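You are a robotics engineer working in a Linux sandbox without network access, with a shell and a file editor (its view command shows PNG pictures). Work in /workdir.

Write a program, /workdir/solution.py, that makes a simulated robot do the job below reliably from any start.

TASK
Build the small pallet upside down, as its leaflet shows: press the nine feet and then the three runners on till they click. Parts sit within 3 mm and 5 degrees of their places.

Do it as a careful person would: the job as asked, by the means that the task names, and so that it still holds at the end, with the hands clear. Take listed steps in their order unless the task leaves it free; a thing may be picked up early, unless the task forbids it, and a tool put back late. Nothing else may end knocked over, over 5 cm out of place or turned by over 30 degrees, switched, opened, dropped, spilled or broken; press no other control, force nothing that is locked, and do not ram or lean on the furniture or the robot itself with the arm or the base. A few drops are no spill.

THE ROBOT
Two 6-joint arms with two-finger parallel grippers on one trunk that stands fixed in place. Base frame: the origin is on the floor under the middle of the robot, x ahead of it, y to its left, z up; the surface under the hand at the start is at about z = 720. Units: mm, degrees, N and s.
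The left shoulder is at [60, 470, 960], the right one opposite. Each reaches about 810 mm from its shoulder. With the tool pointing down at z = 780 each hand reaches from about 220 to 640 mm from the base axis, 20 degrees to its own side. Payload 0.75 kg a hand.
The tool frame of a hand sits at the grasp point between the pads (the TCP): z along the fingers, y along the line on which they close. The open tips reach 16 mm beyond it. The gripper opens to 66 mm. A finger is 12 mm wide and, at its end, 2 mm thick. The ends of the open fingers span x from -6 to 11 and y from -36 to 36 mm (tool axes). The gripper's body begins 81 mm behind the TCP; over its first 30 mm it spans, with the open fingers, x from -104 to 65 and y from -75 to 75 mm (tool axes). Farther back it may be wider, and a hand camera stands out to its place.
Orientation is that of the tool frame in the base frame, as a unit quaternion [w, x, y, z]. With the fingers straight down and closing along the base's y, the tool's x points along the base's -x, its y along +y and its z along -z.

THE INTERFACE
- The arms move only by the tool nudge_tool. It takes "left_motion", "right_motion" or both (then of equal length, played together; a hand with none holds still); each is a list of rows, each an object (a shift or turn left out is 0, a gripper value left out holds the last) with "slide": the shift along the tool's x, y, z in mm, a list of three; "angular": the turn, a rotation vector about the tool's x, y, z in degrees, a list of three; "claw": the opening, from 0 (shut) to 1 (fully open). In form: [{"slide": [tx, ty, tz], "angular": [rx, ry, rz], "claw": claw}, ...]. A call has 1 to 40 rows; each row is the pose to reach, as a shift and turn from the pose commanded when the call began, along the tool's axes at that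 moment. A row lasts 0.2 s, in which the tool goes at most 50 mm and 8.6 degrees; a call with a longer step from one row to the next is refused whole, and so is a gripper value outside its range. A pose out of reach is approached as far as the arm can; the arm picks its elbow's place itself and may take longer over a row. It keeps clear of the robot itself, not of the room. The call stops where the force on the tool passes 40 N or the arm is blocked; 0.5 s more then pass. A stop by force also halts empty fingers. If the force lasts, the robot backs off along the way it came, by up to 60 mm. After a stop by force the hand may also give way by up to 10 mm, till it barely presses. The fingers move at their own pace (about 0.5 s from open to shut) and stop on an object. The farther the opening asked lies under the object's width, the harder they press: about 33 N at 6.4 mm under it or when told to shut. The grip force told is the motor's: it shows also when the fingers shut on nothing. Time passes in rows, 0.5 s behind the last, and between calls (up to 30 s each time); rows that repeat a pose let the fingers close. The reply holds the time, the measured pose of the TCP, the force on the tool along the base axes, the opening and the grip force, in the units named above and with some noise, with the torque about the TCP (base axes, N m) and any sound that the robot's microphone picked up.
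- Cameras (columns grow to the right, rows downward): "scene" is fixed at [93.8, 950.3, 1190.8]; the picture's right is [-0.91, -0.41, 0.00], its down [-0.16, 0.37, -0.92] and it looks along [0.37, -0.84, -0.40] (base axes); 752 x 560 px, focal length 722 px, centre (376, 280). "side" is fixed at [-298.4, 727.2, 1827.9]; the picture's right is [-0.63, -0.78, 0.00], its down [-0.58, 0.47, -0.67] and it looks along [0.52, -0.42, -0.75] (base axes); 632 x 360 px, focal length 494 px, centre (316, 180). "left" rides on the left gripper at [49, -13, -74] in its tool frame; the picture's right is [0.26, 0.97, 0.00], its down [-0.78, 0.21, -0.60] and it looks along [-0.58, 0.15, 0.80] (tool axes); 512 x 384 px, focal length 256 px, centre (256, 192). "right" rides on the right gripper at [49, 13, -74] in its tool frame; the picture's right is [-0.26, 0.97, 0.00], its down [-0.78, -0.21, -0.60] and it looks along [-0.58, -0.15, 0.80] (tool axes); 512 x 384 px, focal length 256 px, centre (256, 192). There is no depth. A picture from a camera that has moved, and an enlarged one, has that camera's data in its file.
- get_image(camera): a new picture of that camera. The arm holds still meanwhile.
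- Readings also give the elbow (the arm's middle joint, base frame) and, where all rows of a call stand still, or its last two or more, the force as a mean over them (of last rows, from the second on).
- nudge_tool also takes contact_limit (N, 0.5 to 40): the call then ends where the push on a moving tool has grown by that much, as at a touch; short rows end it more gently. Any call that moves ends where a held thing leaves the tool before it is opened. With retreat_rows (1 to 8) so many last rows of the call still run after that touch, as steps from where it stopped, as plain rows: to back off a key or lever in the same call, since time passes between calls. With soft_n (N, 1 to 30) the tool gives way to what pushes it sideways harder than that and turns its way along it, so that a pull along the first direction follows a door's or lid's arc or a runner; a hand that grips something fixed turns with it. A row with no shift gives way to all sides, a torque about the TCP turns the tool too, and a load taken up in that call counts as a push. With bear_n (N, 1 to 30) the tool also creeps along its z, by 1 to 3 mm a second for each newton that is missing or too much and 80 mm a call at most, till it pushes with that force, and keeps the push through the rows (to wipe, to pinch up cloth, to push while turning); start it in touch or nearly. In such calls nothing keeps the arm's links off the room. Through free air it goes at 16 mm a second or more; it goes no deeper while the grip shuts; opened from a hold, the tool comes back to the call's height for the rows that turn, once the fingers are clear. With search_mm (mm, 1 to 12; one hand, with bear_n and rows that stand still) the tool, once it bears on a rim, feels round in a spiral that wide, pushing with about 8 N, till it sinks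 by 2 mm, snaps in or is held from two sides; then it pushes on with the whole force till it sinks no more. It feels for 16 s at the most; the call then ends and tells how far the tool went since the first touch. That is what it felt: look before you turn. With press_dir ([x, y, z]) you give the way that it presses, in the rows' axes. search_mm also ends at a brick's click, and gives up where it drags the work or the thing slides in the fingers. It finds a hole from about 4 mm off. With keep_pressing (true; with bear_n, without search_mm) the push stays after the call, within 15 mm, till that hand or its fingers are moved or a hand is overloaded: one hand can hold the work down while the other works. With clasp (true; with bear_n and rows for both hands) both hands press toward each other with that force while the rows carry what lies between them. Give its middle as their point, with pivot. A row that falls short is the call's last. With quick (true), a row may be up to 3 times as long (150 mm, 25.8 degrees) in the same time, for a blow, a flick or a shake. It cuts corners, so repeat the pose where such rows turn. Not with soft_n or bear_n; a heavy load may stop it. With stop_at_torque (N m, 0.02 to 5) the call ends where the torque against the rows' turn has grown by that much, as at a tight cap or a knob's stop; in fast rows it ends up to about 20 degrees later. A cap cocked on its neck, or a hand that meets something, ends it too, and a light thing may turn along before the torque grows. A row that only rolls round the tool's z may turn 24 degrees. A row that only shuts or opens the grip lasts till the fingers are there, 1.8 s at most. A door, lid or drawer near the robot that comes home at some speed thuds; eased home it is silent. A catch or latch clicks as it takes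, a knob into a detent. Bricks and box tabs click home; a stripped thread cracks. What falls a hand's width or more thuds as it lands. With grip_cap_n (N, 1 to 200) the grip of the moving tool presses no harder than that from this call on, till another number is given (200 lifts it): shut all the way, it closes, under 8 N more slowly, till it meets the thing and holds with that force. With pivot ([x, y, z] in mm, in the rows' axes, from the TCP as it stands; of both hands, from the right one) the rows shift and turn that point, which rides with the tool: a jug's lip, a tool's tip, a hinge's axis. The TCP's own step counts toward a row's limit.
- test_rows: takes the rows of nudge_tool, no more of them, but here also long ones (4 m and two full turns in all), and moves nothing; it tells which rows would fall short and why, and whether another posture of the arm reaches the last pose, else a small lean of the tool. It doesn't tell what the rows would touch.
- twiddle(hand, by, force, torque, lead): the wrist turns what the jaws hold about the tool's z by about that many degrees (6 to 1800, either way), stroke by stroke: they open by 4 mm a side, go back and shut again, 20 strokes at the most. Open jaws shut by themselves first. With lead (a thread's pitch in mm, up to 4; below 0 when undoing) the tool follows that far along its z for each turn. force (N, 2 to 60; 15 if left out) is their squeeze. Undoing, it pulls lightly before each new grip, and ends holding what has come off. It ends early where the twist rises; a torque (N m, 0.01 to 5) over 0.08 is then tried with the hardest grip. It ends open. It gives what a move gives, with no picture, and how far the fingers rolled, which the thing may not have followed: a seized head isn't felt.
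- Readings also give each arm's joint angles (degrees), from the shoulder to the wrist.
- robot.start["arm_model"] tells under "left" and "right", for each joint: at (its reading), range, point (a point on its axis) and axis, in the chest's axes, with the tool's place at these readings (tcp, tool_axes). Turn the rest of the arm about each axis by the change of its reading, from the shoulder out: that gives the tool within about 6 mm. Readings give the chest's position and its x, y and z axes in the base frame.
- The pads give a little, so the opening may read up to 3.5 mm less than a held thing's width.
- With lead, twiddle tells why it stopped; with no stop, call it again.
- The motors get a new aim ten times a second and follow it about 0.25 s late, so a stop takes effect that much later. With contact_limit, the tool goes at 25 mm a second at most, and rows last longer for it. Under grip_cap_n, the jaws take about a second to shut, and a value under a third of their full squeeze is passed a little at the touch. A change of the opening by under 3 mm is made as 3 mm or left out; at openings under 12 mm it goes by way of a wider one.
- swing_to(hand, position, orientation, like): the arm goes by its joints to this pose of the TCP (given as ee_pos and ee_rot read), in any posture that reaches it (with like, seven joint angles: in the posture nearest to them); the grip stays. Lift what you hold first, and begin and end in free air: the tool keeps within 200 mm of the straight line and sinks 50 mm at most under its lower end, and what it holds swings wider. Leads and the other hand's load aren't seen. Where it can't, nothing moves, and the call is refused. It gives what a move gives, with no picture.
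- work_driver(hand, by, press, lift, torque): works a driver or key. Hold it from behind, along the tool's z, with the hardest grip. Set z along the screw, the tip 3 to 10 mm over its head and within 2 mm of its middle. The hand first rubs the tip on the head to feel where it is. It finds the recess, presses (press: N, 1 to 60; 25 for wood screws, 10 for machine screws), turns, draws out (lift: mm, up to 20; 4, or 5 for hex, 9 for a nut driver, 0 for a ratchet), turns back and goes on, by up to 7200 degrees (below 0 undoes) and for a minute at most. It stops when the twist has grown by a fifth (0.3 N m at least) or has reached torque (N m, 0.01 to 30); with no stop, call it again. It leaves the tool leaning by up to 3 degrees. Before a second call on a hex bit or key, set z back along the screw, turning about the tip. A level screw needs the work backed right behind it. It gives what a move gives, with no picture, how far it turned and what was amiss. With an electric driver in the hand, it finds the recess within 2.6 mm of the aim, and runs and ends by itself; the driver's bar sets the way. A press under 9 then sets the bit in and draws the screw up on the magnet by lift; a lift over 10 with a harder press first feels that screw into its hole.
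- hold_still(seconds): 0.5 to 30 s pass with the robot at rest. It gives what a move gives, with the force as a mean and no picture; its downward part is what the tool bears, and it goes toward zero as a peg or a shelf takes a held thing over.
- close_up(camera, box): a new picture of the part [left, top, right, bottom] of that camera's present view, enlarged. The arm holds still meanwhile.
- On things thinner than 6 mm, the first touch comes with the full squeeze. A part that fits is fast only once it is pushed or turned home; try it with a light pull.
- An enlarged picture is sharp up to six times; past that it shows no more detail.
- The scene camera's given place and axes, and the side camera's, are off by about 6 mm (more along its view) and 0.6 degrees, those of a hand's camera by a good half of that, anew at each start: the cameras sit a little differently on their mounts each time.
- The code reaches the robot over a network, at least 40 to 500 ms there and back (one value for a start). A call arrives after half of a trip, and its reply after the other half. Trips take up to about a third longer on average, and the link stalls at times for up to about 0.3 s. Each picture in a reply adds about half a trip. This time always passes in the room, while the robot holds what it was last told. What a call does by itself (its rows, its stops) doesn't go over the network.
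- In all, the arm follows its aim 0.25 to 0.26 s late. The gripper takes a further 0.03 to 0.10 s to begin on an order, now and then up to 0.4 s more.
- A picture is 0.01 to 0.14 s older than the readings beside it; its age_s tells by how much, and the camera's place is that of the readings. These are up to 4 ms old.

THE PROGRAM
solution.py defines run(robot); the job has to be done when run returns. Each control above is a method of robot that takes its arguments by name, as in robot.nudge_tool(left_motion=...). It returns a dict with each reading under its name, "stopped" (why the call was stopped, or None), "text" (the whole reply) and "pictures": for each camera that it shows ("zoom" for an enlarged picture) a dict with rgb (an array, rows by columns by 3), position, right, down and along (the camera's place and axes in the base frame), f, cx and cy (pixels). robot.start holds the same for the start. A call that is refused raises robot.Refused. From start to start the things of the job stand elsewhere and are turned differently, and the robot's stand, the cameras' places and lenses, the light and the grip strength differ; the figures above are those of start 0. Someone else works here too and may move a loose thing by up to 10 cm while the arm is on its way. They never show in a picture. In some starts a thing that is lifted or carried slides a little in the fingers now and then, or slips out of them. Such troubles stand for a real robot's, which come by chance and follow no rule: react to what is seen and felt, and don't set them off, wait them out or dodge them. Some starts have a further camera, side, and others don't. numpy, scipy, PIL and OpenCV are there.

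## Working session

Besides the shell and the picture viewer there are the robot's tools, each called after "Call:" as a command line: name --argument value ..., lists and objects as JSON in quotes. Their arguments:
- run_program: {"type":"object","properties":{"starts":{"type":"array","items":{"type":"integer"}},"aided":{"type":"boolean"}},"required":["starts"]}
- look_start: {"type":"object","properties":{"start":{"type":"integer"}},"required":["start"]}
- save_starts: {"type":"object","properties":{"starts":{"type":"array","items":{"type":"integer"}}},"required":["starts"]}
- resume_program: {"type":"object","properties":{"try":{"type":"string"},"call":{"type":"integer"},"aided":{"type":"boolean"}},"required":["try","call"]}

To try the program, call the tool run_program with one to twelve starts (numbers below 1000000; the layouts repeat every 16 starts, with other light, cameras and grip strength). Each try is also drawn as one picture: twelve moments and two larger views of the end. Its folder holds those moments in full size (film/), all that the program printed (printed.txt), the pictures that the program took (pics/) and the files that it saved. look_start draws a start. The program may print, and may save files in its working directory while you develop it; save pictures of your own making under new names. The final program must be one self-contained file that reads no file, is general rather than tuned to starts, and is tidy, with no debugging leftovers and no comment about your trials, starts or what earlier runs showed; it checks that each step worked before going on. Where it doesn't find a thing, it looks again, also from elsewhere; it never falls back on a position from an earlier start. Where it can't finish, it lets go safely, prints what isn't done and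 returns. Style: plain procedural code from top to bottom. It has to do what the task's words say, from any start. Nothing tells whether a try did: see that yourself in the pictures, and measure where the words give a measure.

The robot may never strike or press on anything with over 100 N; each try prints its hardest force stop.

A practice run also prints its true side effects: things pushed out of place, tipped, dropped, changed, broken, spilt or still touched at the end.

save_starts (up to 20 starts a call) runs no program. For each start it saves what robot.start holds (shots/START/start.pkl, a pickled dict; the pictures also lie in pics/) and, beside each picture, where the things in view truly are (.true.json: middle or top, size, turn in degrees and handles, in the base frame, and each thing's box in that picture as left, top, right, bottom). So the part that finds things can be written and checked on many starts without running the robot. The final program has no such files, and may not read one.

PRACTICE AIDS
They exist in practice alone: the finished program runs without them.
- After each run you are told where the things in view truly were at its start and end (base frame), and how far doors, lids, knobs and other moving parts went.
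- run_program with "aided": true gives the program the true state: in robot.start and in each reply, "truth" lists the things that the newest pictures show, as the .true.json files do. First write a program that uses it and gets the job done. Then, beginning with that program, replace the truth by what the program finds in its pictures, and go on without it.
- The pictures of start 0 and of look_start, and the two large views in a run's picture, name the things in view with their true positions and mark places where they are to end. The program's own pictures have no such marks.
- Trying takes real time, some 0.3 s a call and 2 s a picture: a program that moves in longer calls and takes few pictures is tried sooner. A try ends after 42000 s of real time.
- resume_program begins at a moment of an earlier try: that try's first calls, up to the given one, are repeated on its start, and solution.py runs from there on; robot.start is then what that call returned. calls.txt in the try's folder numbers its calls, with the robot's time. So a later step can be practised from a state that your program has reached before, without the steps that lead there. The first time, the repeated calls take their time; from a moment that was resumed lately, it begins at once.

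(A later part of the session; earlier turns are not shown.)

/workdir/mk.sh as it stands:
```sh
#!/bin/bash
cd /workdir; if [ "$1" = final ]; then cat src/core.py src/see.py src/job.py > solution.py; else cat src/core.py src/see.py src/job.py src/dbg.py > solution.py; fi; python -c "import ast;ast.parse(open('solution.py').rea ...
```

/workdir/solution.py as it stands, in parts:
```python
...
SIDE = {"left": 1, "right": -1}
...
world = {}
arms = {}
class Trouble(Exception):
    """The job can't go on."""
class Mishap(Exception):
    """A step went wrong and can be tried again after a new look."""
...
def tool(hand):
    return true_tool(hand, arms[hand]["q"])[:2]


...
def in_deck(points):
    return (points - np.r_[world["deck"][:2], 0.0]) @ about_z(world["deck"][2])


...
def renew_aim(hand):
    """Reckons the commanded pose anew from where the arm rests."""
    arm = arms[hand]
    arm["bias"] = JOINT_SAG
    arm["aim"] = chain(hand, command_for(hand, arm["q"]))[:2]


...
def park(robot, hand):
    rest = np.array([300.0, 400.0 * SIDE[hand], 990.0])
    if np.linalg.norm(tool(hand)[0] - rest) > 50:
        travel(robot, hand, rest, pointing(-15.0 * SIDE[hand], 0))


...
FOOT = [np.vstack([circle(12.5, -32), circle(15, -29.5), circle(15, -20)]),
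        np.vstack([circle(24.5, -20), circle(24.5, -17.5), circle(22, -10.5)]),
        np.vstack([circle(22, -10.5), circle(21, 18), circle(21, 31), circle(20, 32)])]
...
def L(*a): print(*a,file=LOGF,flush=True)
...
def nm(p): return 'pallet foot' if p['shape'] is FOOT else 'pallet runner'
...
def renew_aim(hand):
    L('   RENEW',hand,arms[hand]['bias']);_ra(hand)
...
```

```bash
cd /workdir && grep -n -B14 -A8 MISHAP runs/040_start233/log.txt | cut -c1-200; grep -E "SEAT|MISHAP|survey" runs/040_start240/log.txt | cut -c1-220; sed -n 74,90p runs/039_start240/calls.txt
```

```text
20-t=159.9 call~73 SEAT 0 right [423.   63.6 762. ] -> [ 118.4 -168.   766. ] seat=True cost 32 tilt 40 cpu 0.1
21-   inspect 28 [ 0.7 -1.1  0.1] 0.77 TRUE-est [-0.5  0.3 -0.1] tilt 0 yaw -0.2 deckerr [ 0.2  0.1 -0. ]
22-   refit [28, 29] [-0.1 -0.3  0.4] 0.84
23-   refit [29] [ 0.3 -0.1 -0.1] 0.79
24-   settle 2 [ 0.1  0.6 -0.8  0.   0.1  0.1] q [ 62.  54.  68. -43.  30.  59.] reach 534
25-   took 44.1 [ 9.7 -0.   9.3]
26-   load 30 [ 0.6  0.2 -0. ] [ 0.1  0.  -0.1] 0.74
27-   deck True [-0.3 -0.1  0.1] (72, 40, 0.95)
28-   settle 1 [-0.9 -0.9 -1.6 -0.3  0.4 -0.3] q [ 38.  58.  51.   3.  33. -10.] reach 570
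29-   load 31 [ 0.1  0.1 -0.9] [ 0.1 -0.  -0.2] 0.75
30-   deck True [ 0.2 -0.2 -0. ] (94, 44, 0.97)
31-   settle 1 [ 0.8  0.9  0.8  0.2  0.1 -0. ] q [ 38.  60.  50.   4.  31. -11.] reach 571
32-   lined TRUE-est [ 1.1  1.2 -1.8] tilt 0 yaw 11.8 deckerr [ 0.3  0.4 -0.1]
33-   press 11 h 12.6 before [ 3.9  1.4 12.6] after [ 4.2  1.3 12.6  0.8 -1.1  0.1] [-11.9, -9.9, 9.8]
34:!!! MISHAP a part doesn't click into its seat call~ 93 view 31 t 195.5
35-   load 32 [-0.1 -0.1  0.9] [-0.1  0.   0. ] 0.68
36-   deck True [0.1 0.3 0. ] (70, 41, 0.99)
37-   settle 1 [ 0.4  0.4 -0.1  0.2  0.   0.1] q [ 38.  58.  51.   4.  32. -11.] reach 571
38-   load 33 [ 0.1  0.1 -0.1] [-0.1 -0.   0. ] 0.75
39-   deck True [-0.4 -0.3 -0.1] (95, 47, 0.98)
40-   settle 1 [ 0.6 -0.8  1.6  0.1 -0.2 -0.2] q [ 38.  59.  52.   3.  30. -11.] reach 570
41-   lined TRUE-est [-0.5  1.  -0.6] tilt 0 yaw 11.8 deckerr [ 0.5  0.3 -0. ]
42-      >> 102 ['heard: snap']
survey views 18 24 expected 9 ['[618. 448. 744.] t92 0.94', '[424. 344. 757.] t0 0.84', '[423. 420. 757.] t0 0.82', '[335. 421. 757.] t0 0.80', '[335. 496. 757.] t0 0.80', '[424. 497. 757.] t0 0.77', '[512. 496. 757.] t0
t=95.7 call~53 SEAT 0 left [334.8 344.3 758.4] -> [-59.1 -63.  762. ] seat=False cost 35 tilt 10 cpu 1.2
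t=144.8 call~71 SEAT 0 right [339.8  17.4 762. ] -> [ 118.4 -168.   766. ] seat=True cost 5 tilt 10 cpu 0.2
t=176.8 call~94 SEAT 1 left [335.4 420.6 756.7] -> [118.4   0.  766. ] seat=True cost 19 tilt 10 cpu 0.2
t=211.6 call~117 SEAT 2 left [335.5 496.3 757.2] -> [118.4 168.  766. ] seat=True cost 17 tilt 10 cpu 0.2
t=246.9 call~140 SEAT 3 left [423.7 344.1 756.8] -> [   0. -168.  766.] seat=True cost 28 tilt 25 cpu 0.2
t=278.4 call~162 SEAT 4 left [423.4 420.3 757.4] -> [  0.   0. 766.] seat=True cost 11 tilt 10 cpu 0.2
t=310.0 call~184 SEAT 5 left [423.8 496.5 757.1] -> [  0. 168. 766.] seat=True cost 9 tilt 10 cpu 0.2
t=339.1 call~206 SEAT 6 left [511.7 420.1 757.4] -> [-118.4 -168.   766. ] seat=True cost 11 tilt 10 cpu 0.2
t=368.5 call~227 SEAT 7 left [512.1 496.3 757.3] -> [-118.4    0.   766. ] seat=True cost 5 tilt 10 cpu 0.2
t=400.5 call~249 SEAT 8 left [617.6 448.1 743.8] -> [421.3 422.2 756. ] seat=False cost 48 tilt 50 cpu 0.2
t=442.9 call~268 SEAT 8 left [421.3 422.2 756. ] -> [-118.4  168.   766. ] seat=True cost 18 tilt 10 cpu 0.2
!!! MISHAP a part slipped from the left hand call~ 277 view 73 t 461.3
survey views 74 80 expected 1 ['[426. 475. 748.] t94 0.77']
t=477.5 call~291 SEAT 8 left [426.1 475.2 748.4] -> [421.3 422.2 756. ] seat=False cost 27 tilt 50 cpu 0.2
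t=529.4 call~310 SEAT 8 left [421.3 422.2 756. ] -> [-118.4  168.   766. ] seat=True cost 18 tilt 10 cpu 0.2
!!! MISHAP a part slipped from the left hand call~ 320 view 85 t 547.8
survey views 86 92 expected 1 ['[428. 369. 749.] t94 0.91']
t=563.7 call~334 SEAT 8 left [428.2 369.5 749.3] -> [421.3 422.2 756. ] seat=False cost 38 tilt 50 cpu 0.2
t=612.1 call~354 SEAT 8 left [421.3 422.2 756. ] -> [-118.4  168.   766. ] seat=True cost 18 tilt 10 cpu 0.2
survey views 101 103 expected 3 ['[ 442. -283.  751.] t0 0.93', '[ 442. -205.  750.] t0 0.92', '[ 443. -361.  750.] t0 0.91']
t=659.0 call~384 SEAT 9 right [ 442.5 -204.8  750.1] -> [-34.5 -84.  768. ] seat=False cost 65 tilt 12 cpu 1.3
t=683.9 call~402 SEAT 9 left [366.1  -2.5 768. ] -> [  0. 168. 812.] seat=True cost 25 tilt 12 cpu 0.1
t=717.0 call~426 SEAT 10 right [ 442.4 -283.4  750.5] -> [-34.5 -84.  768. ] seat=False cost 66 tilt 12 cpu 1.4
t=744.5 call~446 SEAT 10 left [366.1  -2.3 768. ] -> [  0.   0. 812.] seat=True cost 27 tilt 12 cpu 0.1
t=773.7 call~468 SEAT 11 right [ 442.8 -361.2  749.9] -> [   0. -168.  812.] seat=True cost 25 tilt 12 cpu 0.0
74 153.8 s get_image
75 155.4 s nudge_tool
76 156.4 s nudge_tool
77 156.4 s get_image
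78 157.7 s nudge_tool
79 159.0 s nudge_tool
80 160.4 s nudge_tool
81 162.6 s nudge_tool
82 164.1 s nudge_tool
83 165.5 s nudge_tool
84 169.2 s nudge_tool
85 170.9 s nudge_tool
86 171.0 s get_image
87 174.1 s nudge_tool
88 174.2 s get_image
89 176.0 s nudge_tool
90 176.1 s get_image
```

Call:
resume_program --try "039_start233" --call 86 --aided true

```text
start 233: the program crashed; ended at 188 s after 0 calls; force stops 0; side effects: none; picture: runs/041_start233/film.png
truly, at the start (base frame, mm): pallet deck middle [482.0, 125.0, 733.0], turned -89.0 degrees; pallet foot middle [392.0, 546.0, 756.0], turned -90.0 degrees; pallet foot middle [392.0, 470.0, 756.0], turned -90.0 degrees; pallet foot middle [392.0, 394.0, 756.0], turned -90.0 degrees; pallet foot middle [480.0, 546.0, 756.0], turned -90.0 degrees; pallet foot middle [480.0, 470.0, 756.0], turned -90.0 degrees; pallet foot middle [480.0, 394.0, 756.0], turned -90.0 degrees; pallet foot middle [568.0, 546.0, 756.0], turned -90.0 degrees; pallet foot middle [568.0, 470.0, 756.0], turned -90.0 degrees; pallet foot middle [658.0, 454.0, 743.0], turned 137.0 degrees; pallet runner middle [459.0, -148.0, 737.0], turned -86.0 degrees; pallet runner middle [465.0, -226.0, 737.0], turned -86.0 degrees; pallet runner middle [471.0, -303.0, 737.0], turned -86.0 degrees; foot tray middle [480.0, 470.0, 725.0], turned -90.0 degrees; runner tray middle [465.0, -226.0, 724.0], turned -86.0 degrees
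truly, at the end (base frame, mm): pallet deck middle [482.0, 125.0, 733.0], turned -89.0 degrees; pallet foot middle [392.0, 546.0, 756.0], turned -90.0 degrees; pallet foot middle [392.0, 470.0, 756.0], turned -90.0 degrees; pallet foot middle [537.0, -32.0, 761.0], turned -37.0 degrees; pallet foot middle [480.0, 546.0, 756.0], turned -90.0 degrees; pallet foot middle [480.0, 470.0, 756.0], turned -90.0 degrees; pallet foot middle [480.0, 394.0, 756.0], turned -90.0 degrees; pallet foot middle [568.0, 546.0, 756.0], turned -90.0 degrees; pallet foot middle [568.0, 470.0, 756.0], turned -90.0 degrees; pallet foot middle [658.0, 454.0, 743.0], turned 137.0 degrees; pallet runner middle [459.0, -148.0, 737.0], turned -86.0 degrees; pallet runner middle [465.0, -226.0, 737.0], turned -86.0 degrees; pallet runner middle [471.0, -303.0, 737.0], turned -86.0 degrees; foot tray middle [480.0, 470.0, 725.0], turned -90.0 degrees; left full carton flap middle [584.0, -555.0, 1122.0], turned to 243.0 degrees (shut 0.0, open 190.0); runner tray middle [465.0, -226.0, 724.0], turned -86.0 degrees
truly, parts that move: left full carton flap turns from 0 (shut) to 190 (open) degrees: 243 at the start, 243 to 243 on the way, 243 at the end
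Traceback (most recent call last):
  File "solution.py", line 1617, in run
    set_up(robot)
    ~~~~~~^^^^^^^
  File "solution.py", line 221, in set_up
    picture = robot.start["pictures"][hand]
              ~~~~~~~~~~~~~~~~~~~~~~~^^^^^^
KeyError: 'left'
```

```bash
cd /workdir && cat > src/resume.py <<'E'

_su=set_up
def set_up(robot):
    st=dict(robot.hold_still(seconds=1));st['pictures']={h:robot.get_image(camera=h)['pictures'][h] for h in SIDE}
    im=robot.get_image(camera='scene')
    if 'truth' in im: st['truth']=im['truth']
    robot.start=st;_su(robot)
    for h in SIDE: renew_aim(h)
    for h in SIDE: park(robot,h)
_fs=fill_seat
def fill_seat(robot,seat,n):
    if len(world['fitted'])>=3: raise Trouble('enough')
    _fs(robot,seat,n)
E
./mk.sh; cat src/resume.py >> solution.py
```

```text
(no output)
```

Call:
resume_program --try "039_start233" --call 86 --aided true

```text
start 233: the program ran to its end; ended at 529 s after 165 calls; force stops 0; side effects: none; picture: runs/042_start233/film.png
truly, at the start (base frame, mm): pallet deck middle [482.0, 125.0, 733.0], turned -89.0 degrees; pallet foot middle [392.0, 546.0, 756.0], turned -90.0 degrees; pallet foot middle [392.0, 470.0, 756.0], turned -90.0 degrees; pallet foot middle [392.0, 394.0, 756.0], turned -90.0 degrees; pallet foot middle [480.0, 546.0, 756.0], turned -90.0 degrees; pallet foot middle [480.0, 470.0, 756.0], turned -90.0 degrees; pallet foot middle [480.0, 394.0, 756.0], turned -90.0 degrees; pallet foot middle [568.0, 546.0, 756.0], turned -90.0 degrees; pallet foot middle [568.0, 470.0, 756.0], turned -90.0 degrees; pallet foot middle [658.0, 454.0, 743.0], turned 137.0 degrees; pallet runner middle [459.0, -148.0, 737.0], turned -86.0 degrees; pallet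 runner middle [465.0, -226.0, 737.0], turned -86.0 degrees; pallet runner middle [471.0, -303.0, 737.0], turned -86.0 degrees; foot tray middle [480.0, 470.0, 725.0], turned -90.0 degrees; runner tray middle [465.0, -226.0, 724.0], turned -86.0 degrees
truly, at the end (base frame, mm): pallet deck middle [483.0, 125.0, 733.0], turned -89.0 degrees; pallet foot middle [599.0, 295.0, 766.0], turned -119.0 degrees; pallet foot middle [601.0, 127.0, 766.0], turned -179.0 degrees; pallet foot middle [603.0, -41.0, 766.0], turned 106.0 degrees; pallet foot middle [480.0, 546.0, 756.0], turned -90.0 degrees; pallet foot middle [480.0, 470.0, 756.0], turned -90.0 degrees; pallet foot middle [480.0, 394.0, 756.0], turned -90.0 degrees; pallet foot middle [568.0, 546.0, 756.0], turned -90.0 degrees; pallet foot middle [568.0, 470.0, 756.0], turned -90.0 degrees; pallet foot middle [658.0, 454.0, 743.0], turned 137.0 degrees; pallet runner middle [459.0, -148.0, 737.0], turned -86.0 degrees; pallet runner middle [465.0, -226.0, 737.0], turned -86.0 degrees; pallet runner middle [471.0, -303.0, 737.0], turned -86.0 degrees; foot tray middle [480.0, 470.0, 725.0], turned -90.0 degrees; left full carton flap middle [584.0, -555.0, 1122.0], turned to 243.0 degrees (shut 0.0, open 190.0); runner tray middle [465.0, -226.0, 724.0], turned -86.0 degrees
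truly, parts that move: left full carton flap turns from 0 (shut) to 190 (open) degrees: 243 at the start, 243 to 243 on the way, 243 at the end; barcode reader power key slides from 0 (shut) to 2 (open) mm: -0 at the start, -0 to -0 on the way, -0 at the end; barcode reader clear key slides from 0 (shut) to 2 (open) mm: -0 at the start, -0 to -0 on the way, -0 at the end; near full carton flap turns from 0 (shut) to 190 (open) degrees: 267 at the start, 267 to 267 on the way, 267 at the end
Not finished (enough): 6 feet and 3 runners are not pressed on.
```

Call:
resume_program --try "039_start240" --call 85 --aided true

```text
start 240: the program ran to its end; ended at 507 s after 188 calls; force stops 0; side effects: none; picture: runs/043_start240/film.png
truly, at the start (base frame, mm): pallet deck middle [406.0, 79.0, 733.0], turned -90.0 degrees; pallet foot middle [342.0, 496.0, 756.0], turned -90.0 degrees; pallet foot middle [342.0, 420.0, 756.0], turned -90.0 degrees; pallet foot middle [342.0, 344.0, 756.0], turned -90.0 degrees; pallet foot middle [430.0, 496.0, 756.0], turned -90.0 degrees; pallet foot middle [430.0, 420.0, 756.0], turned -90.0 degrees; pallet foot middle [430.0, 344.0, 756.0], turned -90.0 degrees; pallet foot middle [518.0, 496.0, 756.0], turned -90.0 degrees; pallet foot middle [518.0, 420.0, 756.0], turned -90.0 degrees; pallet foot middle [623.0, 448.0, 743.0], turned 154.0 degrees; pallet runner middle [451.0, -205.0, 737.0], turned -90.0 degrees; pallet runner middle [451.0, -283.0, 737.0], turned -90.0 degrees; pallet runner middle [451.0, -361.0, 737.0], turned -90.0 degrees; foot tray middle [430.0, 420.0, 725.0], turned -90.0 degrees; barcode reader middle [340.0, 740.0, 742.0], turned -30.0 degrees; pallet leaflet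 middle [738.0, 166.0, 853.0], turned -85.0 degrees
truly, at the end (base frame, mm): pallet deck middle [406.0, 79.0, 733.0], turned -90.0 degrees; pallet foot middle [525.0, 246.0, 766.0], turned -51.0 degrees; pallet foot middle [524.0, 78.0, 766.0], turned -41.0 degrees; pallet foot middle [523.0, -90.0, 766.0], turned -21.0 degrees; pallet foot middle [430.0, 496.0, 756.0], turned -90.0 degrees; pallet foot middle [430.0, 420.0, 756.0], turned -90.0 degrees; pallet foot middle [430.0, 344.0, 756.0], turned -90.0 degrees; pallet foot middle [518.0, 496.0, 756.0], turned -90.0 degrees; pallet foot middle [518.0, 420.0, 756.0], turned -90.0 degrees; pallet foot middle [623.0, 448.0, 743.0], turned 154.0 degrees; pallet runner middle [451.0, -205.0, 737.0], turned -90.0 degrees; pallet runner middle [451.0, -283.0, 737.0], turned -90.0 degrees; pallet runner middle [451.0, -361.0, 737.0], turned -90.0 degrees; foot tray middle [430.0, 420.0, 725.0], turned -90.0 degrees; left full carton flap middle [534.0, -605.0, 1122.0], turned to 243.0 degrees (shut 0.0, open 190.0); runner tray middle [451.0, -283.0, 724.0], turned -90.0 degrees
truly, parts that move: left full carton flap turns from 0 (shut) to 190 (open) degrees: 243 at the start, 243 to 243 on the way, 243 at the end; barcode reader clear key slides from 0 (shut) to 2 (open) mm: -0 at the start, -0 to -0 on the way, -0 at the end
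Not finished (enough): 6 feet and 3 runners are not pressed on.
```

```bash
cd /workdir && for r in runs/042_* runs/043_*; do echo $r; head -70 $r/log.txt | cut -c1-250; done
```

```text
runs/042_start233
   RENEW left [ 0.  -0.6  0.1  0.  -0.3  0. ]
   RENEW right [ 0.  -0.6  0.1  0.  -0.3  0. ]
calibrated left [-0.   0.   0.4 -0.6  0.2 -0.1 -0.8  3.8  3.9  0.   0.2 -0.1 -0.   0.   0.1  0.1 -0.2 -0.3] [481.5 127.3   0.8]
calibrated right [-0.4  0.2 -0.2  1.4 -1.1  4.4 -3.9  3.2  5.5 -0.  -0.5  0.  -5.2  1.  -0.5 -0.1 -0.2 -0.2] [481.5 127.3   0.8]
   spring [0.3 0.3 0.6]
   deck True [ 0.1 -0.3  0. ] (376, 112, 0.99)
survey views 18 28 expected 9 ['[658. 457. 744.] t92 0.91', '[566. 548. 758.] t0 0.84', '[390. 548. 757.] t0 0.81', '[390. 472. 756.] t0 0.81', '[479. 396. 757.] t0 0.81', '[478. 472. 757.] t0 0.79', '[478. 548. 758.] t0 0.78', '[567. 473. 756.] t0 0
t=336.4 call~60 SEAT 0 right [538.4 -31.5 760.2] -> [-59.1 -63.  762. ] seat=False cost 93 tilt 50 cpu 0.4
   travel miss 13 bias 1.4 right
   inspect 28 [-2.1  1.1  1.2] 0.67 TRUE-est [-0.4  0.6 -0.4] tilt 67 yaw 52.8 deckerr [-0.1  0.3 -0. ]
   refit [28, 29] [0.1 0.2 0.1] 0.80
   refit [29] [0.3 0.2 0.9] 0.81
   settle 1 [-1.8  0.5 -0.4 -0.1  0.1 -0.1] q [ 42.  62.  45.   2.  56. 166.] reach 581
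   took 44.4 [6.4 0.  7.2]
   load 30 [ 2.   0.2 -0.2] [ 0.  -0.1 -0.1] 0.74
   deck True [-0.7  0.3 -0. ] (187, 65, 0.98)
   settle 1 [-0.7  0.4 -1.4 -0.3  0.2  0. ] q [ 67.  56.  61. -60.  49.  87.] reach 549
   load 31 [-0.2  0.2  0.3] [ 0.  -0.1 -0. ] 0.74
   deck True [ 0.1 -0.2  0. ] (248, 80, 0.97)
   settle 1 [ 0.3 -0.8 -2.1 -0.2  0.3 -0.1] q [ 67.  58.  61. -62.  47.  90.] reach 549
   lined TRUE-est [0.3 2.1 1.1] tilt 1 yaw 15.8 deckerr [ 0.5  0.2 -0. ]
   spring [-0.5  1.9 -0.2]
   let go at [0.8 1.8 0.5] TRUE-est [1.5 4.2 0. ] tilt 0 yaw 15.8 deckerr [ 0.5  0.2 -0. ]
t=409.4 call~79 SEAT 0 right [422.7  63.3 762. ] -> [ 118.4 -168.   766. ] seat=True cost 31 tilt 40 cpu 0.1
   inspect 32 [1.2 3.8 0.4] 0.69 TRUE-est [ 0.3  0.4 -0.4] tilt 0 yaw 15.8 deckerr [ 0.5  0.2 -0. ]
   refit [32, 33] [ 0.  -0.3  0. ] 0.76
   refit [33] [ 0.2 -0.1 -0.1] 0.71
   settle 1 [ 0.6 -0.4 -1.2 -0.   0.1  0.1] q [ 59.  53.  70. -34.  23.  42.] reach 529
   took 44.1 [9. 0. 9.]
   load 34 [0.8 0.1 0.2] [ 0.  0. -0.] 0.75
   deck True [0.1 0.3 0. ] (76, 44, 0.95)
   settle 1 [ 1.2 -0.4  1.7  0.3 -0.4 -0.2] q [ 38.  58.  51.   3.  32. -10.] reach 570
   load 35 [ 0. -0.  0.] [-0.1 -0.   0. ] 0.75
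   deck True [-0.2 -0.3 -0. ] (91, 47, 0.97)
   settle 1 [-1.2 -0.2 -0.6  0.   0.2 -0. ] q [ 38.  59.  52.   3.  30. -11.] reach 569
   lined TRUE-est [-0.5  0.3 -0.5] tilt 0 yaw 16.8 deckerr [ 0.6  0.2 -0. ]
   press 11 h 1.1 before [-0.4 -0.6  1.7] after [ 0.4 -0.3  1.1 -0.1 -0.1  0. ] [-9.0, -7.6, 8.1]
   press 17 h 1.4 before [ 0.4 -0.3  1.1] after [ 0.9  0.3  1.4 -0.1 -0.  -0.1] [-12.8, -9.9, 8.2]
      >> 98 ['heard: snap']
   press 23 h 0.3 before [0.9 0.3 1.4] after [ 0.8 -0.2  0.3 -0.1  0.  -0.1] [-16.0, -13.0, 6.6]
   spring [-1.2  1.1 -0.5]
   let go at [ 0.6 -0.1  0.4] TRUE-est [0.3 0.1 0. ] tilt 0 yaw 15.8 deckerr [ 1.6  1.2 -0. ]
   refit [36] [1.  0.8 0.9] 0.79
t=446.4 call~102 SEAT 1 left [390.2 472.3 755.6] -> [118.4   0.  766. ] seat=True cost 27 tilt 20 cpu 0.2
   travel miss 13 bias 0.7 right
   inspect 37 [-0.1 -0.3  1.4] 0.77 TRUE-est [ 2.6  0.7 -1.1] tilt 0 yaw -0.2 deckerr [ 1.6  1.2 -0. ]
   refit [37, 38] [-0.3 -0.   0.7] 0.84
   refit [38] [ 0.   0.1 -0. ] 0.79
   settle 1 [ 0.2 -0.5  0.6 -0.1  0.2 -0.1] q [ 11.  20. 131. -41.  28. 108.] reach 301
   took 44.1 [ 4.9  0.  13.2]
   travel miss 15 bias 0.6 left
   load 39 [0.4 0.  0.7] [-0.1 -0.   0. ] 0.79
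   deck True [1.  1.2 0. ] (64, 24, 0.94)
   settle 1 [-0.1 -0.  -1.5  0.1  0.2  0. ] q [32. 56. 49. -0. 56.  4.] reach 573
   load 40 [ 0. -0. -0.] [-0. -0.  0.] 0.77
   deck True [-0.2 -0.2  0. ] (64, 22, 0.96)
   settle 3 [-1.6  1.  -4.   0.1  0.5  0.1] q [32. 57. 50.  0. 54.  4.] reach 572
   lined TRUE-est [ 1.1 -1.  -0. ] tilt 0 yaw -89.2 deckerr [ 0.8  0.2 -0. ]
      >> 122 ['heard: snap']
   press 11 h 1.0 before [ 1.2 -0.9 10.1] after [ 0.3 -0.   1.   0.  -0.3 -0. ] [-14.6, 9.2, 3.6]
   spring [ 0.6 -0.2  1.3]
   let go at [0.3 0.1 1.2] TRUE-est [ 0.4 -1.   0. ] tilt 0 yaw -89.2 deckerr [ 0.8 -0.8 -0. ]
   refit [41] [ 0.5 -0.5  1.3] 0.80
t=487.9 call~126 SEAT 2 left [390.2 547.8 757.2] -> [118.4 168.  766. ] seat=True cost 11 tilt 10 cpu 0.2
   inspect 42 [ 0.1  0.1 -0. ] 0.71 TRUE-est [ 2.6  0.7 -1.2] tilt 0 yaw -0.2 deckerr [ 0.8 -0.8 -0. ]
   refit [42, 43] [-0.3 -0.1  0.5] 0.78
   refit [43] [-0.2 -0.   0.3] 0.72
   settle 1 [ 0.  -0.2 -0.6  0.   0.1 -0.1] q [-14.  19. 131.   3.  21.  -5.] reach 305
   took 44.1 [ 4.2 -0.  13. ]
   travel miss 11 bias 0.6 left
runs/043_start240
   RENEW left [ 0.  -0.6  0.1  0.  -0.3  0. ]
   RENEW right [ 0.  -0.6  0.1  0.  -0.3  0. ]
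calibrated left [-0.  -0.1  0.1 -0.2  1.9 -2.  -0.7 -0.4  2.6 -0.1  0.2  0.   0.  -0.   0.5  0.   0.1 -0.2] [399.9  79.6  -0.4]
calibrated right [-0.6 -0.1  0.4  2.   1.5  1.1 -2.1  1.2 -2.1  0.1  0.1 -0.  -0.7 -1.6  0.6 -0.  -0.2 -0.2] [399.9  79.6  -0.4]
   spring [-0.3  0.4 -0. ]
   deck True [ 0.  -0.2  0. ] (388, 133, 0.99)
survey views 18 28 expected 9 ['[617. 448. 744.] t95 0.93', '[285.  17. 754.] t97 0.91', '[424. 344. 757.] t0 0.86', '[424. 420. 757.] t0 0.83', '[424. 496. 757.] t0 0.81', '[336. 421. 756.] t0 0.81', '[336. 496. 757.] t0 0.80', '[512. 496. 756.] t0 
t=304.6 call~61 SEAT 0 left [285.3  16.8 754.1] -> [-59.1  84.  765. ] seat=False cost 114 tilt 90 cpu 2.0
   inspect 28 [ 0.2 -0.2 -1.4] 0.81 TRUE-est [-0.1  1.8  1.2] tilt 97 yaw -7.4 deckerr [-0.   0.2 -0. ]
   refit [28, 29] [-0.4  0.6  0.6] 0.74
   refit [29] [0.1 0.4 1. ] 0.58
   settle 1 [-0.7 -0.5  0.3 -0.1 -0.2  0.2] q [  66.   44.   81.   -4.   52. -111.] reach 498
   took 44.0 [ 8.  -0.   9.7]
   load 30 [ 1.  -0.3 -0.5] [-0.   0.1 -0.5] 0.78
   deck True [-0.4  0.2  0. ] (132, 57, 1.0)
   settle 1 [-0.5  0.2 -0.4  0.1 -0.2 -0.4] q [ 47.  27. 102.   0.  49.  47.] reach 425
   load 31 [ 0.1 -0.3 -0.3] [-0.  0.  0.] 0.75
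   deck True [ 0.   0.1 -0. ] (127, 38, 1.0)
   settle 1 [-0.4 -0.8 -0.5 -0.  -0.2 -0.2] q [ 47.  29. 103.   0.  46.  48.] reach 423
   lined TRUE-est [ 1.9  1.7 -0.4] tilt 93 yaw -3.4 deckerr [ 0.4  0.9 -0. ]
   spring [-0.3  0.5  3.1]
   let go at [-0.2  1.3  0.5] TRUE-est [1.6 4.9 0. ] tilt 94 yaw -3.4 deckerr [ 0.4  0.9 -0. ]
t=367.1 call~80 SEAT 0 left [340.9 164.1 765. ] -> [ -59.1 -105.   762. ] seat=False cost 66 tilt 50 cpu 0.5
   inspect 32 [ 1.4  3.4 -0.4] 0.81 TRUE-est [0.3 1.5 0.4] tilt 94 yaw -3.4 deckerr [ 0.4  0.9 -0. ]
   refit [32, 33] [-0.6  0.3  1.1] 0.89
   refit [33] [-0.9  0.1 -0.8] 0.82
   settle 1 [ 0.3 -0.9  0.1  0.1  0.1 -0.1] q [35. 56. 69. 25. 93. 31.] reach 530
   took 44.9 [5.9 0.  4.9]
   load 34 [-0.5 -0.2  0.6] [-0.  -0.1  0. ] 0.73
   deck True [-0.6 -0.9 -0. ] (31, 25, 0.91)
   settle 1 [-0.1  0.3 -1.   0.1 -0.1  0.1] q [  45.   54.   67.   56.   66. -110.] reach 536
   load 35 [-0.1  0.1  0.2] [ 0.  -0.1 -0. ] 0.71
   deck True [ 0.3  0.1 -0.1] (57, 19, 0.9)
   settle 1 [-1.   0.1  0.8 -0.2 -0.1 -0. ] q [  45.   56.   67.   56.   65. -112.] reach 538
   lined TRUE-est [0.  0.5 0.2] tilt 2 yaw 88.6 deckerr [0.7 1.7 0.1]
   spring [ 0.8  1.  -0.2]
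   let go at [ 0.5 -1.6  0.6] TRUE-est [ 2.  -1.5  0. ] tilt 0 yaw 88.6 deckerr [0.7 1.7 0.1]
t=397.8 call~98 SEAT 0 right [339.1 -25.5 762. ] -> [ 118.4 -168.   766. ] seat=True cost 5 tilt 10 cpu 0.2
   inspect 36 [ 2.  -2.1  0.9] 0.75 TRUE-est [ 0.1  0.6 -0.9] tilt 0 yaw 88.6 deckerr [0.7 1.7 0.1]
   refit [36, 37] [-0.1 -0.1  0.1] 0.80
   refit [37] [-0.1 -0.1  0. ] 0.74
   settle 1 [ 1.  -0.7 -1.1 -0.1  0.1 -0.1] q [58. 42. 82. -1. 44. -4.] reach 491
   took 44.4 [ 4.5  0.  12.5]
   load 38 [-0.3  0.3 -0.1] [ 0.2 -0.  -0. ] 0.76
   deck True [0.1 1.1 0.1] (82, 20, 0.99)
   settle 1 [ 1.3  0.2 -0.8  0.3 -0.2  0.2] q [40. 53. 54. -2. 61. -1.] reach 564
   load 39 [ 0.1 -0.1 -0.1] [ 0.4  0.  -0.1] 0.63
   deck True [-0.3 -0.6 -0. ] (49, 14, 0.92)
   settle 1 [ 0.4 -0.2  1.7  0.2 -0.1 -0.2] q [40. 54. 55. -1. 59. -1.] reach 562
   lined TRUE-est [-0.9  0.4 -1.7] tilt 1 yaw 68.6 deckerr [0.9 0.2 0. ]
   press 11 h 2.8 before [ 0.1 -1.1  3.2] after [ 0.7 -0.3  2.8 -0.2 -0.1 -0.1] [-4.7, -4.8, 9.0]
      >> 117 ['heard: snap']
   press 17 h 1.5 before [ 0.7 -0.3  2.8] after [ 0.4 -0.3  1.5 -0.4 -0.  -0.1] [-6.2, -4.9, 10.6]
   spring [-0.1 -0.1 -0. ]
   let go at [ 0.1 -0.5  1.8] TRUE-est [-0.4 -0.7  0. ] tilt 0 yaw 68.6 deckerr [0.9 0.2 0. ]
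   refit [40] [0.1 0.1 1.8] 0.67
t=432.2 call~121 SEAT 1 left [335.7 420.7 756.4] -> [118.4   0.  766. ] seat=True cost 19 tilt 10 cpu 0.2
   inspect 41 [ 0.2 -0.5  1.1] 0.80 TRUE-est [ 2.5  0.8 -1.6] tilt 0 yaw -0.4 deckerr [0.9 0.2 0. ]
   refit [41, 42] [-0.4  0.2 -0.3] 0.83
   refit [42] [-0.2  0.4 -0. ] 0.75
   settle 1 [ 0.7  1.8 -0.6 -0.1  0.1  0.3] q [   3.   16.  137.   22.   27. -104.] reach 276
   took 44.5 [ 0.5 -0.  13. ]
   travel miss 18 bias 1.3 left
   load 43 [ 0.5 -0.4  0.5] [-0.2 -0.   0. ] 0.78
   deck True [ 0.4 -0.5  0. ] (93, 16, 0.96)
   settle 1 [-1.9  0.4 -2.7 -0.2  0.4 -0.2] q [40. 54. 52.  1. 63.  2.] reach 570
   load 44 [ 0.   0.  -0.1] [-0.2  0.   0. ] 0.71
   deck True [-0.4 -0.2  0.1] (64, 12, 0.93)
   settle 1 [ 0.1  0.3  0.4 -0.  -0.   0.2] q [40. 55. 52.  1. 61.  2.] reach 568
   lined TRUE-est [ 0.3 -0.5 -1.4] tilt 0 yaw 49.6 deckerr [ 0.8  0.8 -0.1]
```

```bash
cd /workdir && rm -rf src_v25 && cp -r src src_v25 && cat src/scen2.py; grep -l "slipped" runs/*/log.txt | wc -l; grep -h -B3 "MISHAP a part slipped" runs/03[5-9]*/log.txt runs/04*/log.txt | grep ">>" | cut -c1-260 | head -20
```

```text
SC={'deck':0,'tray':0}
_su=set_up
def set_up(robot):
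    global RNG
    st=dict(robot.hold_still(seconds=1));st['pictures']={h:robot.get_image(camera=h)['pictures'][h] for h in SIDE};st['truth']=robot.get_image(camera='scene')['truth'];robot.start=st
    _su(robot);RNG=np.random.default_rng(SEED)
    world['fitted']=[goal_at(FOOT,[x,y,FOOT_SEAT_Z],np.eye(3),True,seat=True) for x,y in SOCKETS];world['bench']=[np.zeros(2)]
    for h in SIDE: park(robot,h)
_fs=fill_seat
def fill_seat(robot,seat,n):
    if seat['shape'] is RUNNER: _fs(robot,seat,n)
_take2=take
def take(robot,c):
    _take2(robot,c);hand=c['hand'];ld=arms[hand]['load'];p,R=tool(hand)
    kind='deck' if floor_under(p)>=RIB_Z else 'tray'
    if SC[kind]<(2 if kind=='deck' else 1):
        SC[kind]+=1;d=np.r_[RNG.uniform(-18,18),RNG.uniform(-8,8),RNG.uniform(25,60)]
        roll=RNG.choice([-1,1])*RNG.uniform(35,55) if kind=='tray' else 0
        if kind=='tray': d[2]=30;d[1]=15
        L('SCENARIO drop',kind,d,roll)
        move(robot,hand,p+[0,0,d[2]+20],R);move(robot,hand,p+d+[0,0,20],turn([roll,0,0])@R);move(robot,hand,p+d,turn([roll,0,0])@R)
        set_claw(robot,hand,1.0);arms[hand]['load']=None;move(robot,hand,p+d+[0,0,70],turn([roll,0,0])@R)
        raise Mishap('scenario drop')
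def calibrate(robot,hand,k):
    c=np.array(CAL[hand]);a=arms[hand];c[6:9]+=np.array(CAM[hand][0])-a['camera_place'];c[9:12]=turn_of(turn(c[9:12])@np.array(CAM[hand][1])@a['camera_axes'].T);a['calibration']=c;L(c);world['deck']=np.array(DECK)
    dk=[t for t in robot.start['truth'] if t['name']=='pallet deck'][0];DBG['td']=(np.array(dk['centre'][:2]+[wrap(dk['yaw']+90,180)]),world['deck'].copy())
15
      >> 130 ['stopped in row 7 (left hand): the held thing left the tool; the commanded pose is now the measured one']
      >> 211 ['heard: thud', 'stopped in row 10 (left hand): the held thing left the tool; the commanded pose is now the measured one']
      >> 378 ['heard: thud', 'stopped in row 9 (right hand): the held thing left the tool; the commanded pose is now the measured one']
      >> 81 ['stopped in row 8 (right hand): the held thing left the tool; the commanded pose is now the measured one']
      >> 462 ['stopped in row 9 (right hand): the held thing left the tool; the commanded pose is now the measured one']
      >> 277 ['heard: thud', 'stopped in row 10 (left hand): the held thing left the tool; the commanded pose is now the measured one']
      >> 320 ['stopped in row 7 (left hand): the held thing left the tool; the commanded pose is now the measured one']
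```

```bash
cd /workdir && cat > src/drops.py <<'E'

DROP={'arm':False,'k':None,'n':0}
_take3=take
def take(robot,c):
    _take3(robot,c);ld=arms[c['hand']]['load']
    DROP['arm']=bool(ld) and DROP['n']<6 and DROP['rng'].uniform()<(0.2 if ld['shape'] is FOOT else 0.3)
_send=send
class Opener:
    def __init__(s,robot,k): s.robot,s.k=robot,k
    def nudge_tool(s,**kw):
        rows=list(kw.values())[0]
        for r in rows[s.k:]: r['claw']=1.0
        return s.robot.nudge_tool(**kw)
def send(robot,hand,poses,claw=None):
    if not(DROP['arm'] and arms[hand]['load']): return _send(robot,hand,poses,claw)
    DROP['arm']=False;DROP['n']+=1;k=min(int(DROP['rng'].integers(6,13)),len(poses)-2);ld=arms[hand]['load'];arms[hand]['load']=None
    _send(Opener(robot,k),hand,poses[:k+2],None);p,R=tool(hand)
    L('SCENARIO drop',nm(ld),'row',k,'of',len(poses),'at',in_deck(p))
    if 'truth' in robot.start:
        robot.hold_still(seconds=2)
        L('   now',[(t['centre'],t['tilt']) for t in robot.get_image(camera='scene')['truth'] if t['name']==nm(ld) and (t['tilt']>5 or t['centre'][2] not in (756,766,737,799))])
    raise Mishap('dropped for practice')
_su3=set_up
def set_up(robot):
    _su3(robot);DROP['rng']=np.random.default_rng(int(robot.start['pictures']['scene']['rgb'].sum())%100000)
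E
./mk.sh; cat src/drops.py >> solution.py; python -c "import ast;ast.parse(open('solution.py').read())"
```

```text
(no output)
```

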